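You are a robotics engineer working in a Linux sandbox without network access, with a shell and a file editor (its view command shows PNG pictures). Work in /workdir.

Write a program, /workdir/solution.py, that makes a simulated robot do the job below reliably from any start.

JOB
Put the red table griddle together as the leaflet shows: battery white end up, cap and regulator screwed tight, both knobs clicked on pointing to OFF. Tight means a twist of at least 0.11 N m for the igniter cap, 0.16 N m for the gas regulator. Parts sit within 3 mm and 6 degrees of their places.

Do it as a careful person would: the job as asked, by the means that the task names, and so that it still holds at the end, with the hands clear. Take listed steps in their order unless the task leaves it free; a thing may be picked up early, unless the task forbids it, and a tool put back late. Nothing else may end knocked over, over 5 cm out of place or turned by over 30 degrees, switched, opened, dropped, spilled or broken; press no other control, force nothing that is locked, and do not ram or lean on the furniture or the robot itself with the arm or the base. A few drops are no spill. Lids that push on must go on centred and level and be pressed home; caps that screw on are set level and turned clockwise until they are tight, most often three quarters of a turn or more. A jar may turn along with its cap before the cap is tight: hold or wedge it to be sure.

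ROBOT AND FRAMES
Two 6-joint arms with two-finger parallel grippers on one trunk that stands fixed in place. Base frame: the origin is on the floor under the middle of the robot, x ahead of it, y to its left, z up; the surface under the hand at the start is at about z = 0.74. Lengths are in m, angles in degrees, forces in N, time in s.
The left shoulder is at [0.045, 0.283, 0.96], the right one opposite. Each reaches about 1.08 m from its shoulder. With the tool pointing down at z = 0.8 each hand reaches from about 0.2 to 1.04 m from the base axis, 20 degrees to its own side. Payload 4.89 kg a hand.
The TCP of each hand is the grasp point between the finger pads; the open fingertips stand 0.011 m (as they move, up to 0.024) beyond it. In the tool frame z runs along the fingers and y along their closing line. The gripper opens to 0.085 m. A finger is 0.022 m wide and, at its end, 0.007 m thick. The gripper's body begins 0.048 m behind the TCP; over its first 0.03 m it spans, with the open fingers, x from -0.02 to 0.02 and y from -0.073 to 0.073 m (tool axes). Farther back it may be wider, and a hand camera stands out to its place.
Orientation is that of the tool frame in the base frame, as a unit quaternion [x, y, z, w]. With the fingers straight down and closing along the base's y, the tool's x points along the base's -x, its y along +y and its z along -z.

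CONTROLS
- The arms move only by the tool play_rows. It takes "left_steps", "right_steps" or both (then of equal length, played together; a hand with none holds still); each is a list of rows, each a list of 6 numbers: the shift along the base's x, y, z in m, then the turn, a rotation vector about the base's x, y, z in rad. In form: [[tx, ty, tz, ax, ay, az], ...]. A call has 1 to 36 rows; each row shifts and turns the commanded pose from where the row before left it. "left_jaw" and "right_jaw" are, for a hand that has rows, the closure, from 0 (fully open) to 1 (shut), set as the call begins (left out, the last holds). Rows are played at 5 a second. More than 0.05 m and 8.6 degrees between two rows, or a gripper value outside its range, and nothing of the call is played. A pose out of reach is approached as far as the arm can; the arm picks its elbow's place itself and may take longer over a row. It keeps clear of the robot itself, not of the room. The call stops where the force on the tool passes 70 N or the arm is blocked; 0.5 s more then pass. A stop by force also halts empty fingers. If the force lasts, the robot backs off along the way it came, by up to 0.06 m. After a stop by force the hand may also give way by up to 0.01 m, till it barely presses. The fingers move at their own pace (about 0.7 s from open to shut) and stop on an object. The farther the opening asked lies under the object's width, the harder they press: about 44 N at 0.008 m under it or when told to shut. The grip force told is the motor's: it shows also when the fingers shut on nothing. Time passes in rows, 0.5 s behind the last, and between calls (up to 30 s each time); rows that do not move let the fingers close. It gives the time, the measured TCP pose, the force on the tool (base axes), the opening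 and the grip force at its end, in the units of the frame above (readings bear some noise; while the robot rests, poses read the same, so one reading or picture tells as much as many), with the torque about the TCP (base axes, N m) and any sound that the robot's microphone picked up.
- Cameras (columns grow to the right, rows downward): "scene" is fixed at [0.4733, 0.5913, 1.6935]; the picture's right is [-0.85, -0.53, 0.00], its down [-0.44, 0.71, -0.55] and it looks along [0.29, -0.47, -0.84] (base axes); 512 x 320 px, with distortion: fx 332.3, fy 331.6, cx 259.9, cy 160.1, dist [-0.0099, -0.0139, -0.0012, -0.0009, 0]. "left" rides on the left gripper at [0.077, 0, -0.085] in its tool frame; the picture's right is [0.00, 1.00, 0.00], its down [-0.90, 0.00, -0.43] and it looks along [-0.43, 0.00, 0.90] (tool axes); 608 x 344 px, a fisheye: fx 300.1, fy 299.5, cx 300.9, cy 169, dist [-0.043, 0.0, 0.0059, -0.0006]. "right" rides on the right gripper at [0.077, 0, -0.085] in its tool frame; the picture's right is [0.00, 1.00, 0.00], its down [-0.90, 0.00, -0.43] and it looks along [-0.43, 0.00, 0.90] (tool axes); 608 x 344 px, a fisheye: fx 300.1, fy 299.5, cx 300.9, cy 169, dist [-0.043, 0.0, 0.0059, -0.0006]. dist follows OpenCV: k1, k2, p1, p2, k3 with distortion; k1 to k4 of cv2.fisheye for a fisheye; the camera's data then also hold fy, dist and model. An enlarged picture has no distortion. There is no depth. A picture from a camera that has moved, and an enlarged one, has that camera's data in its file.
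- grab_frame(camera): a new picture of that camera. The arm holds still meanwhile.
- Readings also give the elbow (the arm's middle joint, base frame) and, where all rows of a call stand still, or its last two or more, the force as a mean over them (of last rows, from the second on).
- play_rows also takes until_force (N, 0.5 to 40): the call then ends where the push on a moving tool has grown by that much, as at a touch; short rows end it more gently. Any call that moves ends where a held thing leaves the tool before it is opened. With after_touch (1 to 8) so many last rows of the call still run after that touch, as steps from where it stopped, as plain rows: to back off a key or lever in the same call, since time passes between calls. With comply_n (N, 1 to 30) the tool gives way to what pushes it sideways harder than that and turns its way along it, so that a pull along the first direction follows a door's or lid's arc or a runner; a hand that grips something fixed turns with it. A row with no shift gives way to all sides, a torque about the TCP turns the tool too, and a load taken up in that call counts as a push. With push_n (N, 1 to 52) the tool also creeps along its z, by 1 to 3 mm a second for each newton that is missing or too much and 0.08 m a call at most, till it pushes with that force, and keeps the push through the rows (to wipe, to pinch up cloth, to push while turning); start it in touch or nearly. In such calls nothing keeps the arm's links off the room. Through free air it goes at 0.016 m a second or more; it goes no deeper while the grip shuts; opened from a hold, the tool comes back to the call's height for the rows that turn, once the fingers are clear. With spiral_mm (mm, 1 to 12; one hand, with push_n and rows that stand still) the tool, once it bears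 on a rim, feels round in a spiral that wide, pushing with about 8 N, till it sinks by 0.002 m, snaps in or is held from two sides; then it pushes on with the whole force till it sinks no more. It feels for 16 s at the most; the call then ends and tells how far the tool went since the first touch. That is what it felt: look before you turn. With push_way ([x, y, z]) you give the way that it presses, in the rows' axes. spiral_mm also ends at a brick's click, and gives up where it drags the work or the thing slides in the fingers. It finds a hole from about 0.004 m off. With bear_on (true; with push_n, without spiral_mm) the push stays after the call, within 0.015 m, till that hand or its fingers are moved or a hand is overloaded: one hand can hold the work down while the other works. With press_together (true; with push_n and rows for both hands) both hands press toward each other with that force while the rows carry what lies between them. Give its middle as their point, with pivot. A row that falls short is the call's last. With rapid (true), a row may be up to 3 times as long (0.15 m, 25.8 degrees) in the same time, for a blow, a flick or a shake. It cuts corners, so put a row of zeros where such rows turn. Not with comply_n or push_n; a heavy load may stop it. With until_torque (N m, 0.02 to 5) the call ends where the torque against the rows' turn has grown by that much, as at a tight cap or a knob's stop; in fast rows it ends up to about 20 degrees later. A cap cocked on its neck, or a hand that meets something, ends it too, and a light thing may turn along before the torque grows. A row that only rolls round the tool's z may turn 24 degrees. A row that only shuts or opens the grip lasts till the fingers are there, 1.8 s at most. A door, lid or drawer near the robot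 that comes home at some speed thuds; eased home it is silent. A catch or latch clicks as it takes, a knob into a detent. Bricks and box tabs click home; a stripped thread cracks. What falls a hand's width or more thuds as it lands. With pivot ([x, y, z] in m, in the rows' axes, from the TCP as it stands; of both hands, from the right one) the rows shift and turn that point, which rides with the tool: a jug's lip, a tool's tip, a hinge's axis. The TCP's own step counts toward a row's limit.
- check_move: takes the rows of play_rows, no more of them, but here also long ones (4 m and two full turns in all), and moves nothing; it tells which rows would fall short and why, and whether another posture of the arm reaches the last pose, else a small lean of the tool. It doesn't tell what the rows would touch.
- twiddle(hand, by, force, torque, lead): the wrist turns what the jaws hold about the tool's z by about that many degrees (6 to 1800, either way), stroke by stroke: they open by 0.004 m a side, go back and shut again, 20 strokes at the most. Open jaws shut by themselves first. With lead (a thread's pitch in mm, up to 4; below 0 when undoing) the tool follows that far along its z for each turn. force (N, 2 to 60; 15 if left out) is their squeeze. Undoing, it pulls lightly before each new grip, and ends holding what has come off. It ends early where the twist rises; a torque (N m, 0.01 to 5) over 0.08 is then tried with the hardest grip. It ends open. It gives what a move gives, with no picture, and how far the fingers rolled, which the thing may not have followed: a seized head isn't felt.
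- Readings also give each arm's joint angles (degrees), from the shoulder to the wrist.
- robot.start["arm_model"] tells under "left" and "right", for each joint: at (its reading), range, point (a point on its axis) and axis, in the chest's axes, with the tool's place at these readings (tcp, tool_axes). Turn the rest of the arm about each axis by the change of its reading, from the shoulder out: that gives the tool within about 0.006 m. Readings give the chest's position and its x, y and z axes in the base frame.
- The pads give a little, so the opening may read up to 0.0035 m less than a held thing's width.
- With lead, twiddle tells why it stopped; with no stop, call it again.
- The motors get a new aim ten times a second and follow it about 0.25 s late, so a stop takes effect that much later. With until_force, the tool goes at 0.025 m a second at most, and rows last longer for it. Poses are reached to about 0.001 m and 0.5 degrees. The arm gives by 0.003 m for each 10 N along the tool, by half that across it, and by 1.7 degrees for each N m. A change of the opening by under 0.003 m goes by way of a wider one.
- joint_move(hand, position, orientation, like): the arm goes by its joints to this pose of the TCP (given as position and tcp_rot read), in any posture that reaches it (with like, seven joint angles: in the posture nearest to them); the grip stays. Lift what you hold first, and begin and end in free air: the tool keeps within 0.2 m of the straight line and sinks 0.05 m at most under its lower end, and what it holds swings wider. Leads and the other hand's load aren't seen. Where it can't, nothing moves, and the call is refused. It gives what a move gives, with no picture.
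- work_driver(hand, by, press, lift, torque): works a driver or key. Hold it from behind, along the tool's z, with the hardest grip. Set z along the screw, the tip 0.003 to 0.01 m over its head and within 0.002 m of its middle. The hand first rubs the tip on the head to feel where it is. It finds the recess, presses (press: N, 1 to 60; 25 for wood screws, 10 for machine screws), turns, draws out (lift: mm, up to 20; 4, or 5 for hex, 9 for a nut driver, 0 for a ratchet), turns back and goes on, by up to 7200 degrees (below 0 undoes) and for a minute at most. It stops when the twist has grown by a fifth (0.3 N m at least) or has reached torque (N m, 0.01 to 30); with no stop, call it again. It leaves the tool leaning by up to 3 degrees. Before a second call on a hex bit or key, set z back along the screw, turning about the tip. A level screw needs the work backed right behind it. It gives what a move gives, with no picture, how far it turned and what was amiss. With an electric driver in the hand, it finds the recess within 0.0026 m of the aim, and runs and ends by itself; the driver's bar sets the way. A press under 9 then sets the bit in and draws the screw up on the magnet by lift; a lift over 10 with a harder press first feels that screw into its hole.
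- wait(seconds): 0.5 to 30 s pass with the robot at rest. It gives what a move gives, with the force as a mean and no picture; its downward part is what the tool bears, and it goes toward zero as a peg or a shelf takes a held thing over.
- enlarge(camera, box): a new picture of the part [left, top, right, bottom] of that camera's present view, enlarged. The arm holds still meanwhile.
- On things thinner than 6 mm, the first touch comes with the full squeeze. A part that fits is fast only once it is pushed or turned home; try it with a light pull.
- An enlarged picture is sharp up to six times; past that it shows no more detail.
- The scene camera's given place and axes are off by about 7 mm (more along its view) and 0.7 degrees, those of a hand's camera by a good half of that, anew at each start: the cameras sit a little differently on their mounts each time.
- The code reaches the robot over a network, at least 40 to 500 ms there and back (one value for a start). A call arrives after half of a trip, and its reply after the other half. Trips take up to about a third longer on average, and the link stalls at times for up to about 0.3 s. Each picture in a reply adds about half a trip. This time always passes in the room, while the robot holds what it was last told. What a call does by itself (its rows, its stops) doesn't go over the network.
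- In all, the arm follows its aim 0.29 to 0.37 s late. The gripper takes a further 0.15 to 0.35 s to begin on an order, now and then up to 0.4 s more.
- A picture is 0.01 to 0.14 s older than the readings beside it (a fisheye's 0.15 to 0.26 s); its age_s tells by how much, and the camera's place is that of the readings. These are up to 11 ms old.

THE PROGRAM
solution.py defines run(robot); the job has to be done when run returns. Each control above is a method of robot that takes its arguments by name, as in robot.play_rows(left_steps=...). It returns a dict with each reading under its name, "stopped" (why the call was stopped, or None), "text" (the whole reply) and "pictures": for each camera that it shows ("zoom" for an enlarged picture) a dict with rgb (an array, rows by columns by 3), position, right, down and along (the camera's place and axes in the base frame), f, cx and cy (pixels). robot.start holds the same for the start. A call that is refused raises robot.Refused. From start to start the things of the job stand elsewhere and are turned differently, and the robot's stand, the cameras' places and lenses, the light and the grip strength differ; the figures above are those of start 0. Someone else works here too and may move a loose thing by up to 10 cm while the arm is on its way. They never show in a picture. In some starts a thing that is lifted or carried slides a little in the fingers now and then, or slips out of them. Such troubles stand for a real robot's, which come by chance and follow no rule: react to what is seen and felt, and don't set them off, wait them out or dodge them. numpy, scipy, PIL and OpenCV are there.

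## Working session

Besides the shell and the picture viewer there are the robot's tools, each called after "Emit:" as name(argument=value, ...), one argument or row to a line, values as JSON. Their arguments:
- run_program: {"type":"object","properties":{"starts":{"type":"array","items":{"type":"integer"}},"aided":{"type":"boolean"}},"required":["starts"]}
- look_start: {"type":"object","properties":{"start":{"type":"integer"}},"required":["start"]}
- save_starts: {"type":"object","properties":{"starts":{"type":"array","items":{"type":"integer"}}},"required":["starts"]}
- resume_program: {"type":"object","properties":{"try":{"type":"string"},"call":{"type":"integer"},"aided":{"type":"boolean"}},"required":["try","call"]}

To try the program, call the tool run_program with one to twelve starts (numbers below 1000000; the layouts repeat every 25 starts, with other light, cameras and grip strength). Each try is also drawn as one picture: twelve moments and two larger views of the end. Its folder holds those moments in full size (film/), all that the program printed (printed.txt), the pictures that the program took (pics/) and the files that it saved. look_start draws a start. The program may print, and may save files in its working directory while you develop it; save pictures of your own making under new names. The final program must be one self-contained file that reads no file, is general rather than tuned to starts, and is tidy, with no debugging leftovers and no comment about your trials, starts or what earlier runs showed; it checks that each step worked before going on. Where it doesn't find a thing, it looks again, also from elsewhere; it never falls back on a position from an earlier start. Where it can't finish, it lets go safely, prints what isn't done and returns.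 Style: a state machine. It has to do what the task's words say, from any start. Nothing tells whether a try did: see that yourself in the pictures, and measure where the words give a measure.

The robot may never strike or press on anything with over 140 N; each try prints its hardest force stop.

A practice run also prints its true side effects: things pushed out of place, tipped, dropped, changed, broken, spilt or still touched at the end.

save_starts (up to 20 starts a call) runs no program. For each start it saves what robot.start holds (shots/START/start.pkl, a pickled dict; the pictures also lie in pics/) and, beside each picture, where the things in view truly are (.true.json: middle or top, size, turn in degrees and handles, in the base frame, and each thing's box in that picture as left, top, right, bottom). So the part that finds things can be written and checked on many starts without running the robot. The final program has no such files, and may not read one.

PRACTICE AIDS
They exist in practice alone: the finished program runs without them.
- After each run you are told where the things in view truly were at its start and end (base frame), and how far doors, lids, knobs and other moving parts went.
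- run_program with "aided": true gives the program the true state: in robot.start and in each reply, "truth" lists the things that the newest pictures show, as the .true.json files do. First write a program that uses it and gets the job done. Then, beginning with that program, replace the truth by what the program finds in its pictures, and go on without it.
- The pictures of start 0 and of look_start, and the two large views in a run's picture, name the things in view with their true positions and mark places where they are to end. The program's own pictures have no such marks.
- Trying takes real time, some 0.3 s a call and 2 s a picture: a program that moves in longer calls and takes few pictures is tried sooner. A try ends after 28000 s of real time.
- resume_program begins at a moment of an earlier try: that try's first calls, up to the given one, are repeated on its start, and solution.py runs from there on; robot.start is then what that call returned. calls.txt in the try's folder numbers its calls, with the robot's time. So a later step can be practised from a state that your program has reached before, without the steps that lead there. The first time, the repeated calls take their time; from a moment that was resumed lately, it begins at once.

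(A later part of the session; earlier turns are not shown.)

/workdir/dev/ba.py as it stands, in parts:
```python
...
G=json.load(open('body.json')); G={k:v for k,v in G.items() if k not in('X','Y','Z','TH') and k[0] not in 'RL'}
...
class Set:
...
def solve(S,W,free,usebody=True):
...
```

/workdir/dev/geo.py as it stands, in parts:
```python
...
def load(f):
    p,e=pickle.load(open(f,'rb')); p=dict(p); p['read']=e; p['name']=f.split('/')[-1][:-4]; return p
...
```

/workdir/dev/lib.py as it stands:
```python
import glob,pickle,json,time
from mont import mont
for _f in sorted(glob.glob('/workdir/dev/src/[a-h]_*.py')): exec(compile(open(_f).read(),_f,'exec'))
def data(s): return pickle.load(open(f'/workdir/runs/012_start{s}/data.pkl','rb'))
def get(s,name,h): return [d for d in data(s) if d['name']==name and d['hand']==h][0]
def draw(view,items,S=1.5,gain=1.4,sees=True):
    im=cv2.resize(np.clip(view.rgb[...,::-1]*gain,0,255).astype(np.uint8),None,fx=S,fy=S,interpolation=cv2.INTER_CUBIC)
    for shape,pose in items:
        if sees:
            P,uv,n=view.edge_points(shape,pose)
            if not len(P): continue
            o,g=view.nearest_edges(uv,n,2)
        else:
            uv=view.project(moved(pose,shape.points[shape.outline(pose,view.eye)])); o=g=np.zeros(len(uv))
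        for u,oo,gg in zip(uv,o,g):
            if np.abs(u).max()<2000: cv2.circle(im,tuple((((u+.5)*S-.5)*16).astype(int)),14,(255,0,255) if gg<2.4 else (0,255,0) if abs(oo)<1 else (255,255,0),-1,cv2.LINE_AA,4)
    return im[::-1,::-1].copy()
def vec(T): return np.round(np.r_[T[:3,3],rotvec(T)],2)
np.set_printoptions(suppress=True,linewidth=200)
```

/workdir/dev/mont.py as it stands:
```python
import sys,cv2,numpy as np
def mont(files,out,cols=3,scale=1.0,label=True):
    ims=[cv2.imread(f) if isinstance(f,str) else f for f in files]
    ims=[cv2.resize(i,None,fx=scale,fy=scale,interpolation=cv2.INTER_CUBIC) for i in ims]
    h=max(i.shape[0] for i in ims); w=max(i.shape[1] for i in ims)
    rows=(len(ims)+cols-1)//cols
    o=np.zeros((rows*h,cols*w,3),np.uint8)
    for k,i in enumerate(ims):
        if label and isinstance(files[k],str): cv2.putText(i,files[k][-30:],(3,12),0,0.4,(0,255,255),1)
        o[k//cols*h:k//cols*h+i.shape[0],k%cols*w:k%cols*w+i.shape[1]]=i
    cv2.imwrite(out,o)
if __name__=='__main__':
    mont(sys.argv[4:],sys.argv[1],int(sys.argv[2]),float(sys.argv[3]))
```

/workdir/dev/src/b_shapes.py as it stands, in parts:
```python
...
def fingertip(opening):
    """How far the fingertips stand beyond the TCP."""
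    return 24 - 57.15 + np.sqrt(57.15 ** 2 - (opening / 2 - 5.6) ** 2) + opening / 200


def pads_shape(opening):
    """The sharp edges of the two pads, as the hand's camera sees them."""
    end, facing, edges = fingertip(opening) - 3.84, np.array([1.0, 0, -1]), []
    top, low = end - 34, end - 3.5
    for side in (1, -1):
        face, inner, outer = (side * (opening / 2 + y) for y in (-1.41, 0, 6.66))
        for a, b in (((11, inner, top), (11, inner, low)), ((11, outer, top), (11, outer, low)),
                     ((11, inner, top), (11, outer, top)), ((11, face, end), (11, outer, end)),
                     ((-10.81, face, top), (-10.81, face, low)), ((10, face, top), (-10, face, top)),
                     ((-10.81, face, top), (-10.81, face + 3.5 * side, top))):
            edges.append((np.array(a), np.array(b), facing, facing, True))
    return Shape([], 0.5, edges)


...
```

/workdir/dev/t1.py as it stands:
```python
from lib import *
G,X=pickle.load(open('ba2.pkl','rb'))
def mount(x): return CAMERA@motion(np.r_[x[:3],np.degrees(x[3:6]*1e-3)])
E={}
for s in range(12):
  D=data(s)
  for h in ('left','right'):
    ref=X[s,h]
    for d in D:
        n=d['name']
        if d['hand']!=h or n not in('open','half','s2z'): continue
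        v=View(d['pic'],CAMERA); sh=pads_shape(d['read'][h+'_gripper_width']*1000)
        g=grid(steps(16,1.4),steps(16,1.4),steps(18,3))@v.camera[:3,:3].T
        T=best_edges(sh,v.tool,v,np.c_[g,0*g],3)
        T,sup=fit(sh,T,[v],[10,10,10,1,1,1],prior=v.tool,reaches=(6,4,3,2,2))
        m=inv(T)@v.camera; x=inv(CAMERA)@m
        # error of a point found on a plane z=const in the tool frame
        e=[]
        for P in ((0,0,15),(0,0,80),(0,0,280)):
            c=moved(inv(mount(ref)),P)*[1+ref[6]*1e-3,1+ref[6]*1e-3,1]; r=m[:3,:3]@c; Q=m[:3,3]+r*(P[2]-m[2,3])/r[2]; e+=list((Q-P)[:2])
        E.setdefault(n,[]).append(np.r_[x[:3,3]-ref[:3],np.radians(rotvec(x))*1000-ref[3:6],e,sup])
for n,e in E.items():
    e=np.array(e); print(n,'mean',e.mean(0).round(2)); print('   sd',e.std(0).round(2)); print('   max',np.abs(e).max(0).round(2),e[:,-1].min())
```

```bash
cd /workdir/dev && cat > ba3.py <<'E'
import ba
from ba import *
G0,X=pickle.load(open('ba2.pkl','rb')); G.update(G0); G.update(Py0=0.05,Py1=1.58,Py2=6.67,Pw=0)
S=[Set(st,h) for st in range(12) for h in('left','right')]
for s in S: s.x[:]=X[s.name]
P=[k for k in G if k[0]=='P' and k not in('Pm',)]
solve(S,7,[]); solve(S,4,[]); solve(S,3,P); solve(S,2,P)
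free=[k for k in G if k not in('pz','cx0','Pm','py','px')]
solve(S,2,free)
for s in S: print(s.name,s.x[:11].round(1),s.x[35:].round(2),np.median(np.abs(s.e)).round(2),sum(i>3 for i,_ in s.tag))
pickle.dump((G,{s.name:s.x for s in S}),open('ba3.pkl','wb'))
E
time python ba3.py
```

```text
Pk=0.45(0.04)  Pzt=-13.83(0.24)  Pze=20.16(0.27)  Py0=0.07(0.04)  Py1=1.59(0.04)  Py2=6.70(0.04)  Pxf=-10.80(0.03)  Pw=-0.12(0.07)
Pk=0.46(0.04)  Pzt=-13.87(0.24)  Pze=20.10(0.27)  Py0=0.07(0.04)  Py1=1.58(0.04)  Py2=6.70(0.04)  Pxf=-10.79(0.03)  Pw=-0.14(0.07)
a=89.98(0.02)  b=139.83(0.02)  h=69.46(0.03)  t=2.91(0.02)  pf=-169.28(0.02)  ph=46.08(0.04)  zb=11.63(0.06)  zf=16.39(0.05)  pr=9.12(0.01)  pri=4.78(0.02)  nx=71.83(0.02)  ny=59.98(0.02)  bx=11.20(0.03)  by=14.09(0.03)  bz=33.53(0.04)  nz=42.60(0.06)  nrF=3.93(0.06)  nrB=1.23(0.06)  ntF=2.57(0.03)  ntB=1.21(0.05)  dx=-132.98(0.02)  dy=43.01(0.02)  dz=47.92(0.04)  dr=19.36(0.01)  sz=58.64(0.08)  sr=2.59(0.02)  st=2.58(0.03)  s0=143.41(0.03)  s1=147.76(0.03)  s2=150.75(0.03)  sx=64.99(0.07)  sxi=60.89(0.07)  sh=55.13(0.06)  sl=29.42(0.18)  ky=27.90(0.31)  kx=-132.91(0.03)  ey=110.02(0.02)  ez=57.98(0.05)  er=9.88(0.02)  eri=7.30(0.02)  gx=-132.97(0.03)  gy=-109.96(0.03)  gz=61.22(0.08)  gt=4.72(0.04)  gr=4.85(0.04)  hz=49.81(0.06)  hr=11.38(0.02)  cx=145.69(0.09)  cy0=-132.60(0.09)  cy1=-71.81(0.08)  cz=37.48(0.09)  ct=4.06(0.07)  Pk=0.46(0.04)  Pzt=-13.89(0.24)  Pze=20.08(0.27)  Py0=0.08(0.04)  Py1=1.59(0.04)  Py2=6.70(0.04)  Pxf=-10.79(0.03)  Pw=-0.15(0.07)
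(0, 'left') [ -2.4   1.2   2.9  -2.6  -4.9   0.8  -0.9 851.8  75.8 740.9   3.2] [ 0.16  0.12 -0.11 -0.1  -0.11] 0.24 1230
(0, 'right') [ -4.   -1.8  -0.2   0.2   4.4   0.8  -1.  852.6  78.  740.1   3.2] [-0.26 -0.06  0.11  0.11  0.11] 0.18 1243
(1, 'left') [ -4.5  -4.    1.9  -3.3  -7.3  -0.7  -3.2 866.7  88.8 740.7  -1.7] [-0.15  0.33 -0.07 -0.05 -0.03] 0.2 1243
(1, 'right') [  1.1   1.1  -1.    1.8   7.6  -9.7  -1.  867.9  87.4 740.1  -1.8] [ 0.01  0.04 -0.11 -0.11 -0.08] 0.17 1240
(2, 'left') [  0.8   0.1  -2.    1.3   6.2   7.8  -1.  888.1  84.3 740.7   1.5] [-0.13 -0.1   0.15  0.14  0.14] 0.15 1237
(2, 'right') [ -2.2   1.   -0.1  -0.3  -5.1   6.8  -2.3 885.2  84.3 740.    1.6] [-0.02 -0.29 -0.06 -0.08 -0.04] 0.17 1236
(3, 'left') [  0.6   1.7  -5.   -4.5   0.6  -0.5  -2.  870.1 102.1 740.7   2.9] [ 0.01 -0.08  0.1   0.09  0.09] 0.24 1229
(3, 'right') [ -0.4  -0.9  -3.   -4.4   5.3  -5.1  -1.5 869.9 100.  740.2   2.8] [-0.1  -0.11 -0.01 -0.02 -0.02] 0.16 1242
(4, 'left') [ -1.3   4.4  -2.2  -2.1   6.3  -0.8  -1.1 790.   79.3 740.4   3.1] [ 0.07 -0.02  0.03  0.04  0.05] 0.17 1230
(4, 'right') [ -3.8   2.3   3.6  -1.   -8.1  -2.5   0.7 791.6  78.5 739.6   3.1] [ 0.09 -0.09 -0.07 -0.07 -0.07] 0.17 1245
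(5, 'left') [  4.3   0.5  -1.1  -5.7   1.8  -1.4   1.8 811.9  92.  740.   -0.8] [-0.07 -0.16  0.15  0.09  0.11] 0.23 1228
(5, 'right') [  3.8   0.2  -4.8  -8.4  -1.2  -1.   -0.6 809.9  93.6 739.6  -0.8] [0.01 0.1  0.03 0.02 0.05] 0.28 1222
(6, 'left') [  0.1  -0.1   0.9  -0.6  -4.9   1.7  -1.5 894.1  76.7 740.5   0.9] [ 0.01  0.03  0.01 -0.01  0.02] 0.17 1236
(6, 'right') [ -1.5  -0.3  -4.6   7.7   1.4  -3.5  -2.1 894.7  78.5 740.5   0.9] [ 0.14 -0.08  0.03  0.04  0.01] 0.19 1236
(7, 'left') [  1.5   2.1  -9.1   7.1  -0.3  -5.5  -1.1 823.8  91.7 740.1  -0.6] [0.06 0.2  0.03 0.04 0.05] 0.19 1219
(7, 'right') [ -1.1   3.1  -3.   -1.6   6.6   5.1   2.2 821.3  93.4 739.6  -0.8] [ 0.12  0.17 -0.07 -0.08 -0.07] 0.2 1240
(8, 'left') [ -3.5  -4.4   1.   -6.6   2.9   1.1  -1.3 802.3  78.9 740.5  -6.2] [-0.03  0.05 -0.06 -0.07 -0.05] 0.16 1245
(8, 'right') [  5.9  -4.    7.3   2.1  -3.   -0.9  -0.5 803.1  76.3 739.6  -6.3] [ 0.08 -0.01 -0.03 -0.06 -0.02] 0.27 1239
(9, 'left') [  3.   -3.1   7.1  -0.7  -3.7  -4.6  -2.6 813.3 104.4 741.   -1.8] [ 0.08 -0.06 -0.02 -0.01 -0.01] 0.17 1233
(9, 'right') [ -2.7   0.1   1.3   0.4   1.6  -5.5  -0.1 810.4 104.5 740.   -1.9] [-0.19 -0.14 -0.   -0.01 -0.01] 0.16 1242
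(10, 'left') [ -0.6  -0.1   0.3   4.6   6.1  -1.2  -2.4 879.6  80.1 740.7  -7.3] [-0.08 -0.    0.09  0.09  0.11] 0.22 1236
(10, 'right') [  2.6  -0.2   1.4   0.7   1.6   2.1  -0.7 881.2  80.9 740.3  -7.3] [ 0.24  0.1  -0.15 -0.18 -0.16] 0.16 1242
(11, 'left') [  0.8   0.6   0.2  -8.4   6.5  -4.9   2.2 824.1  80.9 739.6  -0.9] [ 0.03 -0.02  0.05  0.03  0.04] 0.17 1233
(11, 'right') [  1.   -0.    8.5   0.8   2.6  -1.9   0.1 825.4  82.7 739.8  -1. ] [ 0.06  0.08 -0.03 -0.06 -0.03] 0.27 1230
real	1m30.160s
user	1m32.363s
sys	0m3.641s
```

```bash
cd /workdir/dev && python - <<'E'
import re
s=open('src/b_shapes.py').read()
s=s.replace("fingertip(opening) - 3.84","fingertip(opening) - 3.87").replace("for y in (-1.41, 0, 6.66))","for y in (0.02, 1.53, 6.65))").replace("-10.81","-10.8")
open('src/b_shapes.py','w').write(s)
s=open('t1.py').read().replace('ba2.pkl','ba3.pkl'); open('t1.py','w').write(s)
E
time python t1.py
```

```text
open mean [ 0.1  -0.06 -0.22  0.12 -0.23  0.87  0.07  0.04  0.1   0.05  0.09  0.09  0.99]
   sd [0.26 0.14 0.29 1.18 0.98 3.13 0.09 0.12 0.11 0.2  0.4  0.45 0.02]
   max [ 1.21  0.49  0.77  3.08  2.53 15.78  0.49  0.63  0.37  0.98  1.15  2.06  1.  ] 0.8814016172506739
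half mean [-0.12  0.13  0.05  0.83  0.06 -0.59  0.02 -0.11  0.02 -0.12  0.1  -0.16  0.96]
   sd [0.85 0.38 1.43 1.4  3.06 4.85 0.16 0.39 0.56 0.35 1.03 0.27 0.11]
   max [ 4.17  1.79  6.79  3.33 14.28 23.81  0.73  1.97  2.62  1.77  4.58  1.21  1.  ] 0.44468546637744033
s2z mean [ 0.18 -0.06 -0.17  0.5  -0.34  2.06  0.13  0.09  0.17  0.12  0.22  0.24  0.97]
   sd [0.41 0.15 0.36 1.07 1.16 5.19 0.19 0.2  0.14 0.32 0.36 0.7  0.03]
   max [ 1.39  0.49  1.04  2.85  3.09 16.06  0.7   0.63  0.51  1.04  1.08  2.29  1.  ] 0.8818443804034583
real	1m6.150s
user	1m2.420s
sys	0m4.974s
```

```bash
cd /workdir/dev
python - <<'E'
from lib import *
d=get(0,'s1','right')
for t in d['truth']: print(t)
for t in get(0,'s1','left')['truth']: print(t)
st=pickle.load(open('/workdir/shots/0/start.pkl','rb'))
print(st.keys())
for h in('left','right'):
  for k,v in st['arm_model'][h].items(): print(h,k,v)
print({k:(v if k!='rgb' else v.shape) for k,v in get(0,'half','right')['pic'].items()})
E
ls /workdir/shots/0 /workdir/shots/0/pics; cat /workdir/runs/011*/printed.txt | cut -c1-260 | head -60
```

```text
{'name': 'table griddle body', 'centre': [0.84, 0.076, 0.781], 'size': [0.302, 0.316, 0.082], 'yaw': -87.0, 'tilt': 0, 'foot_top_z': [0.74, 0.822]}
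{'name': 'burner tube', 'centre': [0.78, -0.115, 0.749], 'size': [0.024, 0.166, 0.018], 'yaw': -90.0, 'tilt': 0, 'foot_top_z': [0.74, 0.758]}
{'name': 'burner tube', 'centre': [0.774, -0.185, 0.749], 'size': [0.024, 0.166, 0.018], 'yaw': -92.0, 'tilt': 0, 'foot_top_z': [0.74, 0.758]}
{'name': 'igniter battery', 'centre': [0.899, -0.192, 0.771], 'size': [0.014, 0.014, 0.05], 'yaw': -94.0, 'tilt': 0, 'foot_top_z': [0.746, 0.796]}
{'name': 'short wind guard', 'centre': [0.886, 0.366, 0.772], 'size': [0.12, 0.003, 0.052], 'yaw': -93.0, 'tilt': 0, 'foot_top_z': [0.746, 0.798]}
{'name': 'short wind guard', 'centre': [0.926, 0.364, 0.772], 'size': [0.12, 0.003, 0.052], 'yaw': -93.0, 'tilt': 0, 'foot_top_z': [0.746, 0.798]}
{'name': 'long wind guard', 'centre': [0.966, 0.361, 0.772], 'size': [0.18, 0.003, 0.052], 'yaw': -93.0, 'tilt': 0, 'foot_top_z': [0.746, 0.798]}
{'name': 'drip cup', 'centre': [1.0, -0.214, 0.76], 'size': [0.052, 0.046, 0.04], 'yaw': -90.0, 'tilt': 0, 'foot_top_z': [0.74, 0.78]}
{'name': 'small cooking plate', 'centre': [0.736, 0.441, 0.759], 'size': [0.276, 0.202, 0.038], 'yaw': -93.0, 'tilt': 0, 'foot_top_z': [0.74, 0.778]}
{'name': 'control knob', 'centre': [0.787, -0.248, 0.75], 'size': [0.036, 0.034, 0.02], 'yaw': -86.0, 'tilt': 0, 'foot_top_z': [0.74, 0.76]}
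{'name': 'control knob', 'centre': [0.731, -0.345, 0.75], 'size': [0.036, 0.034, 0.02], 'yaw': -88.0, 'tilt': 0, 'foot_top_z': [0.74, 0.76]}
{'name': 'igniter cap', 'centre': [0.94, -0.247, 0.75], 'size': [0.028, 0.028, 0.021], 'yaw': -98.0, 'tilt': 0, 'foot_top_z': [0.74, 0.761]}
{'name': 'gas regulator', 'centre': [0.937, -0.323, 0.765], 'size': [0.036, 0.036, 0.05], 'yaw': -85.0, 'tilt': 0, 'foot_top_z': [0.74, 0.79]}
{'name': 'battery holder', 'centre': [0.899, -0.192, 0.75], 'size': [0.044, 0.044, 0.02], 'yaw': -94.0, 'tilt': 0, 'foot_top_z': [0.74, 0.76]}
{'name': 'guard block', 'centre': [0.926, 0.364, 0.75], 'size': [0.2, 0.11, 0.02], 'yaw': -93.0, 'tilt': 0, 'foot_top_z': [0.74, 0.76]}
{'name': 'table griddle body', 'centre': [0.84, 0.076, 0.781], 'size': [0.302, 0.316, 0.082], 'yaw': -87.0, 'tilt': 0, 'foot_top_z': [0.74, 0.822]}
{'name': 'burner tube', 'centre': [0.78, -0.115, 0.749], 'size': [0.024, 0.166, 0.018], 'yaw': -90.0, 'tilt': 0, 'foot_top_z': [0.74, 0.758]}
{'name': 'burner tube', 'centre': [0.774, -0.185, 0.749], 'size': [0.024, 0.166, 0.018], 'yaw': -92.0, 'tilt': 0, 'foot_top_z': [0.74, 0.758]}
{'name': 'igniter battery', 'centre': [0.899, -0.192, 0.771], 'size': [0.014, 0.014, 0.05], 'yaw': -94.0, 'tilt': 0, 'foot_top_z': [0.746, 0.796]}
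{'name': 'short wind guard', 'centre': [0.886, 0.366, 0.772], 'size': [0.12, 0.003, 0.052], 'yaw': -93.0, 'tilt': 0, 'foot_top_z': [0.746, 0.798]}
{'name': 'short wind guard', 'centre': [0.926, 0.364, 0.772], 'size': [0.12, 0.003, 0.052], 'yaw': -93.0, 'tilt': 0, 'foot_top_z': [0.746, 0.798]}
{'name': 'long wind guard', 'centre': [0.966, 0.361, 0.772], 'size': [0.18, 0.003, 0.052], 'yaw': -93.0, 'tilt': 0, 'foot_top_z': [0.746, 0.798]}
{'name': 'drip cup', 'centre': [1.0, -0.214, 0.76], 'size': [0.052, 0.046, 0.04], 'yaw': -90.0, 'tilt': 0, 'foot_top_z': [0.74, 0.78]}
{'name': 'small cooking plate', 'centre': [0.736, 0.441, 0.759], 'size': [0.276, 0.202, 0.038], 'yaw': -93.0, 'tilt': 0, 'foot_top_z': [0.74, 0.778]}
{'name': 'control knob', 'centre': [0.787, -0.248, 0.75], 'size': [0.036, 0.034, 0.02], 'yaw': -86.0, 'tilt': 0, 'foot_top_z': [0.74, 0.76]}
{'name': 'control knob', 'centre': [0.731, -0.345, 0.75], 'size': [0.036, 0.034, 0.02], 'yaw': -88.0, 'tilt': 0, 'foot_top_z': [0.74, 0.76]}
{'name': 'igniter cap', 'centre': [0.94, -0.247, 0.75], 'size': [0.028, 0.028, 0.021], 'yaw': -98.0, 'tilt': 0, 'foot_top_z': [0.74, 0.761]}
{'name': 'gas regulator', 'centre': [0.937, -0.323, 0.765], 'size': [0.036, 0.036, 0.05], 'yaw': -85.0, 'tilt': 0, 'foot_top_z': [0.74, 0.79]}
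{'name': 'battery holder', 'centre': [0.899, -0.192, 0.75], 'size': [0.044, 0.044, 0.02], 'yaw': -94.0, 'tilt': 0, 'foot_top_z': [0.74, 0.76]}
{'name': 'guard block', 'centre': [0.926, 0.364, 0.75], 'size': [0.2, 0.11, 0.02], 'yaw': -93.0, 'tilt': 0, 'foot_top_z': [0.74, 0.76]}
dict_keys(['stopped', 'text', 'clock', 'left_position', 'left_tcp_rot', 'left_wrist_force', 'left_moment', 'left_gripper_width', 'left_gripper_force', 'left_joint angles', 'left_elbow', 'right_position', 'right_tcp_rot', 'right_wrist_force', 'right_moment', 'right_gripper_width', 'right_gripper_force', 'right_joint angles', 'right_elbow', 'chest position', 'chest axes', 'pictures', 'arm_model'])
left at [6.31, -2.04, 0.0, 105.4, 103.37, 90.0, 6.29]
left range [[-170.0, 170.0], [-95.0, 112.0], [0.0, 0.0], [2.0, 164.0], [-66.0, 273.0], [-170.0, 170.0], [-175.0, 175.0]]
left point [[0.06, 0.42, 0.0], [0.0448, 0.2828, 0.0], [0.0448, 0.2828, 0.0], [0.0442, 0.4147, 0.4247], [0.4233, 0.3728, 0.3341], [0.4093, 0.2465, 0.3341], [0.5087, 0.2355, 0.2341]]
left axis [[0.0, 0.0, -1.0], [0.11, 0.9939, 0.0], [0.0, 0.0, 0.0], [0.11, 0.9939, 0.0], [-0.11, -0.9939, 0.0], [0.9939, -0.11, 0.0], [0.0, 0.0, 1.0]]
left slides [False, False, False, False, False, False, False]
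left tcp [0.5087, 0.2355, 0.0921]
left tool_axes [[-1.0, 0.0004, 0.0], [0.0004, 1.0, 0.0], [0.0, 0.0, -1.0]]
right at [-5.38, 20.41, 0.0, 84.8, 105.32, 90.17, -5.39]
right range [[-170.0, 170.0], [-95.0, 112.0], [0.0, 0.0], [2.0, 164.0], [-66.0, 273.0], [-170.0, 170.0], [-175.0, 175.0]]
right point [[0.06, -0.42, 0.0], [0.0729, -0.2826, 0.0], [0.0729, -0.2826, 0.0], [0.2083, -0.4269, 0.3983], [0.5849, -0.4624, 0.2954], [0.5968, -0.3359, 0.2954], [0.6965, -0.3456, 0.1956]]
right axis [[0.0, 0.0, 1.0], [0.0937, 0.9956, 0.0], [0.0, 0.0, 0.0], [0.0937, 0.9956, 0.0], [-0.0937, -0.9956, 0.0], [-0.9956, 0.0937, -0.0019], [0.0016, -0.0032, -1.0]]
right slides [False, False, False, False, False, False, False]
right tcp [0.6967, -0.3461, 0.0536]
right tool_axes [[-1.0, -0.0002, -0.0016], [-0.0002, 1.0, -0.0032], [0.0016, -0.0032, -1.0]]
{'position': array([ 0.6239, -0.228 ,  1.0948]), 'right': array([ 0.001 ,  1.    , -0.0029]), 'down': array([0.9016, 0.0004, 0.4326]), 'along': array([ 0.4326, -0.003 , -0.9016]), 'f': 645.1, 'cx': 303.5, 'cy': 145.7, 'age_s': 0.259, 'rgb': (608, 608, 3)}
/workdir/shots/0:
pics
start.pkl

/workdir/shots/0/pics:
000_left.json
000_left.png
000_left.true.json
000_right.json
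000_right.png
000_right.true.json
000_scene.json
000_scene.png
000_scene.true.json
jaw 0.04 t=98.7 p=[711.5 178.7 821.5] F=[0.1, -0.1, 0.2] M=[0.05, -0.01, 0.0] w=0.0403 g=0.1 el=31.8 
twiddle {'hand': 'right', 'by': 360, 'force': 15, 'torque': 0.15, 'lead': 2.0} t=126.7 p=[713.1 180.1 818.2] F=[-1.0, 0.4, -1.0] M=[0.02, 0.01, -0.01] w=0.0411 g=0.0 el=32.0 ['fingers rolled: 360.0', 'strokes: 3']
[{'name': 'igniter cap', 'centre': [0.714, 0.18, 0.801], 'size': [0.028, 0.028, 0.021], 'yaw': 112.0, 'tilt': 0, 'foot_top_z': [0.79, 0.811]}]
twiddle {'hand': 'right', 'by': 360, 'force': 15, 'torque': 0.15, 'lead': 2.0} t=156.6 p=[713.5 179.9 817.1] F=[0.8, 0.4, 0.2] M=[-0.05, -0.03, 0.01] w=0.0411 g=0.1 el=33.2 ['fingers rolled: 360.0', 'strokes: 3']
[{'name': 'igniter cap', 'centre': [0.714, 0.18, 0.799], 'size': [0.028, 0.028, 0.021], 'yaw': 112.0, 'tilt': 0, 'foot_top_z': [0.789, 0.81]}]
twiddle {'hand': 'right', 'by': 360, 'force': 15, 'torque': 0.25, 'lead': 2.0} t=192.6 p=[714.1 180.9 816.8] F=[0.2, -0.9, -0.6] M=[-0.03, 0.02, 0.02] w=0.0411 g=0.0 el=32.8 ['fingers rolled: 181.0', 'strokes: 4', 'stopped: the twist at the wrist rose to the t
[{'name': 'igniter cap', 'centre': [0.714, 0.18, 0.798], 'size': [0.028, 0.028, 0.021], 'yaw': -83.0, 'tilt': 0, 'foot_top_z': [0.788, 0.809]}]
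twiddle {'hand': 'right', 'by': 360, 'force': 15, 'torque': 0.4, 'lead': 2.0} t=205.7 p=[714.1 180.9 816.6] F=[-0.3, -0.1, 0.6] M=[0.01, -0.01, 0.0] w=0.0411 g=0.0 el=32.7 ['fingers rolled: 0.0', 'strokes: 2', 'stopped: the twist at the wrist rose to the torqu
[{'name': 'igniter cap', 'centre': [0.714, 0.18, 0.798], 'size': [0.028, 0.028, 0.021], 'yaw': -88.0, 'tilt': 0, 'foot_top_z': [0.788, 0.809]}]
at reg err [-0.6  1.   0.3] t=218.7 p=[ 937.8 -320.8  783.3] F=[-0.4, -0.7, -0.7] M=[0.0, 0.01, 0.01] w=0.0552 g=0.0 el=36.9 
jaw 0 t=221.1 p=[ 937.9 -321.   783.4] F=[-0.5, -0.2, 3.6] M=[0.03, 0.02, -0.01] w=0.0354 g=43.3 el=36.9 
lifted err [ 1.1 -2.   1.1] t=223.4 p=[ 939.5 -323.8  884.1] F=[0.2, 0.4, -1.7] M=[0.0, 0.0, -0.01] w=0.0354 g=43.2 el=28.9 
hover err [-0.8  0.   1. ] t=228.0 p=[725.  -38.5 847.8] F=[0.9, 0.0, -1.4] M=[0.0, 0.03, -0.01] w=0.0354 g=42.9 el=70.7 
reg on err [-0.7  1.  15.3] t=230.4 p=[725.1 -37.5 844.1] F=[-0.1, -0.8, 0.3] M=[-0.04, 0.02, -0.02] w=0.0354 g=43.3 el=70.6 ["stopped in row 4 (right hand): the force on the tool changed by as much as was asked; the commanded pose now lies on the row's line, 
target [ 0.72584547 -0.03854217  0.8438    ]
spiral t=236.1 p=[724.9 -38.6 839.6] F=[1.8, 0.5, 0.2] M=[-0.03, -0.01, 0.01] w=0.0354 g=43.1 el=71.0 ['the right tool went since the first touch: [-0.0002, -0.0008, -0.0041]', 'stopped in row 4 (right hand): it sank and bears again, or is held from two sides;
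twiddle {'hand': 'right', 'by': 360, 'force': 15, 'torque': 0.2, 'lead': 1.5} t=258.1 p=[724.5 -39.1 838.1] F=[-0.6, -0.4, 0.5] M=[0.0, 0.02, 0.0] w=0.0538 g=0.1 el=71.1 ['fingers rolled: 360.0', 'strokes: 3']
twiddle {'hand': 'right', 'by': 360, 'force': 15, 'torque': 0.2, 'lead': 1.5} t=289.8 p=[724.5 -39.3 837.2] F=[-0.6, 0.0, 1.0] M=[0.0, 0.03, 0.03] w=0.0538 g=0.0 el=71.1 ['fingers rolled: 360.0', 'strokes: 3']
twiddle {'hand': 'right', 'by': 360, 'force': 15, 'torque': 0.2, 'lead': 1.5} t=321.2 p=[724.7 -39.2 836.8] F=[-0.7, 1.2, 0.0] M=[0.0, 0.01, 0.0] w=0.0538 g=0.1 el=71.1 ['fingers rolled: 360.0', 'strokes: 3']
at knob err [ 0.2 -0.  -0.3] t=334.7 p=[ 788.3 -247.2  767.7] F=[0.4, 0.6, 0.6] M=[0.01, 0.01, 0.01] w=0.0556 g=0.2 el=77.6 
jaw 0 t=337.2 p=[ 788.3 -247.3  767.7] F=[-0.5, -0.4, 0.0] M=[0.02, 0.01, 0.01] w=0.0355 g=44.1 el=77.6 
lifted err [-0.7 -1.9  1. ] t=339.6 p=[ 787.4 -249.1  869. ] F=[-0.7, -0.2, -0.4] M=[-0.01, -0.01, 0.04] w=0.033 g=1.5 el=74.2 
hover err [0.6 0.7 0.4] t=343.8 p=[718.1 114.4 831.2] F=[-0.5, -0.4, -0.2] M=[-0.05, -0.02, -0.01] w=0.0003 g=35.4 el=48.0 
knob on err [ 0.7  0.1 11.5] t=346.6 p=[718.2 113.8 824.3] F=[-0.3, -0.1, 1.4] M=[-0.03, -0.02, -0.01] w=0.0003 g=35.1 el=48.6 ["stopped in row 5 (right hand): the force on the tool changed by as much as was asked; the commanded pose now lies on the row's line
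target [0.71746557 0.11372741 0.8278    ]
spiral t=364.3 p=[717.2 117.2 824.1] F=[-3.3, -2.6, 6.7] M=[-0.07, 0.06, -0.01] w=0.0003 g=35.6 el=47.9 ['the right tool went since the first touch: [-0.0008, 0.0033, 0.0]']
push t=367.3 p=[717.2 117.2 824.1] F=[-4.4, -3.4, 12.4] M=[-0.09, 0.13, -0.01] w=0.0003 g=35.5 el=47.9 
push t=369.5 p=[717.2 117.2 824. ] F=[-5.4, -4.2, 18.0] M=[-0.16, 0.12, -0.01] w=0.0003 g=35.4 el=47.9 
push t=371.8 p=[717.2 117.3 824. ] F=[-7.4, -5.3, 24.5] M=[-0.18, 0.18, -0.04] w=0.0003 g=35.6 el=47.9 
push t=374.1 p=[717.2 117.3 824. ] F=[-9.2, -6.6, 33.4] M=[-0.26, 0.24, 0.0] w=0.0003 g=34.7 el=47.9 
```

```bash
cd /workdir && ls runs/005_start0/*.png runs/009_start0/*.png runs/010*/*.png runs/011*/*.png | tr '\n' ' '; tail -8 runs/011*/printed.txt | cut -c1-400
```

```text
runs/005_start0/batt_1.png runs/005_start0/batt_2.png runs/005_start0/batt_3.png runs/005_start0/bodyL_0.png runs/005_start0/bodyL_1.png runs/005_start0/bodyL_2.png runs/005_start0/bodyL_3.png runs/005_start0/bodyL_5.png runs/005_start0/bodyL_6.png runs/005_start0/bodyL_7.png runs/005_start0/bodyL_8.png runs/005_start0/bodyL_9.png runs/005_start0/bodyR_0.png runs/005_start0/bodyR_1.png runs/005_start0/bodyR_2.png runs/005_start0/bodyR_3.png runs/005_start0/bodyR_5.png runs/005_start0/bodyR_6.png runs/005_start0/bodyR_8.png runs/005_start0/burner_0.png runs/005_start0/burner_1.png runs/005_start0/burner_2.png runs/005_start0/burner_3.png runs/005_start0/cap_1.png runs/005_start0/cup_2.png runs/005_start0/cup_3.png runs/005_start0/film.png runs/005_start0/guard_1.png runs/005_start0/guard_2.png runs/005_start0/guard_3.png runs/005_start0/knob_0.png runs/005_start0/knob_1.png runs/005_start0/plate_0.png runs/005_start0/plate_1.png runs/005_start0/plate_2.png runs/005_start0/plate_3.png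 runs/005_start0/reg_1.png runs/005_start0/reg_2.png runs/005_start0/reg_3.png runs/009_start0/batt_grip.png runs/009_start0/batt_hover.png runs/009_start0/batt_in.png runs/009_start0/batt_rel.png runs/009_start0/burner_done.png runs/009_start0/burner_grip.png runs/009_start0/burner_hover.png runs/009_start0/cap_grip.png runs/009_start0/cap_hover.png runs/009_start0/cap_on.png runs/009_start0/cap_tw0.png runs/009_start0/cap_tw1.png runs/009_start0/cap_tw2.png runs/009_start0/film.png runs/010_start0/cap_sp.png runs/010_start0/cap_t.png runs/010_start0/film.png runs/011_start0/cap_end.png runs/011_start0/film.png runs/011_start0/knob_end.png runs/011_start0/knob_grip.png runs/011_start0/knob_hover.png runs/011_start0/knob_sp.png runs/011_start0/reg_end.png runs/011_start0/reg_grip.png runs/011_start0/reg_hover.png runs/011_start0/reg_sp.png hover err [0.6 0.7 0.4] t=343.8 p=[718.1 114.4 831.2] F=[-0.5, -0.4, -0.2] M=[-0.05, -0.02, -0.01] w=0.0003 g=35.4 el=48.0 
knob on err [ 0.7  0.1 11.5] t=346.6 p=[718.2 113.8 824.3] F=[-0.3, -0.1, 1.4] M=[-0.03, -0.02, -0.01] w=0.0003 g=35.1 el=48.6 ["stopped in row 5 (right hand): the force on the tool changed by as much as was asked; the commanded pose now lies on the row's line, as far along as the tool got"]
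target [0.71746557 0.11372741 0.8278    ]
spiral t=364.3 p=[717.2 117.2 824.1] F=[-3.3, -2.6, 6.7] M=[-0.07, 0.06, -0.01] w=0.0003 g=35.6 el=47.9 ['the right tool went since the first touch: [-0.0008, 0.0033, 0.0]']
push t=367.3 p=[717.2 117.2 824.1] F=[-4.4, -3.4, 12.4] M=[-0.09, 0.13, -0.01] w=0.0003 g=35.5 el=47.9 
push t=369.5 p=[717.2 117.2 824. ] F=[-5.4, -4.2, 18.0] M=[-0.16, 0.12, -0.01] w=0.0003 g=35.4 el=47.9 
push t=371.8 p=[717.2 117.3 824. ] F=[-7.4, -5.3, 24.5] M=[-0.18, 0.18, -0.04] w=0.0003 g=35.6 el=47.9 
push t=374.1 p=[717.2 117.3 824. ] F=[-9.2, -6.6, 33.4] M=[-0.26, 0.24, 0.0] w=0.0003 g=34.7 el=47.9 
```

```bash
cd /workdir/dev && python - <<'E'
from lib import *
fs=['005_start0/knob_0','005_start0/knob_1','011_start0/knob_grip','011_start0/knob_end','005_start0/cap_1','009_start0/cap_grip','011_start0/reg_hover','005_start0/reg_2','005_start0/cup_2','005_start0/guard_2','005_start0/plate_1','005_start0/plate_3']
mont([np.clip(cv2.imread('../runs/'+f+'.png')[::-1,::-1]*1.5,0,255).astype(np.uint8) for f in fs],'m.png',4,.75)
E
```

```text
(no output)
```

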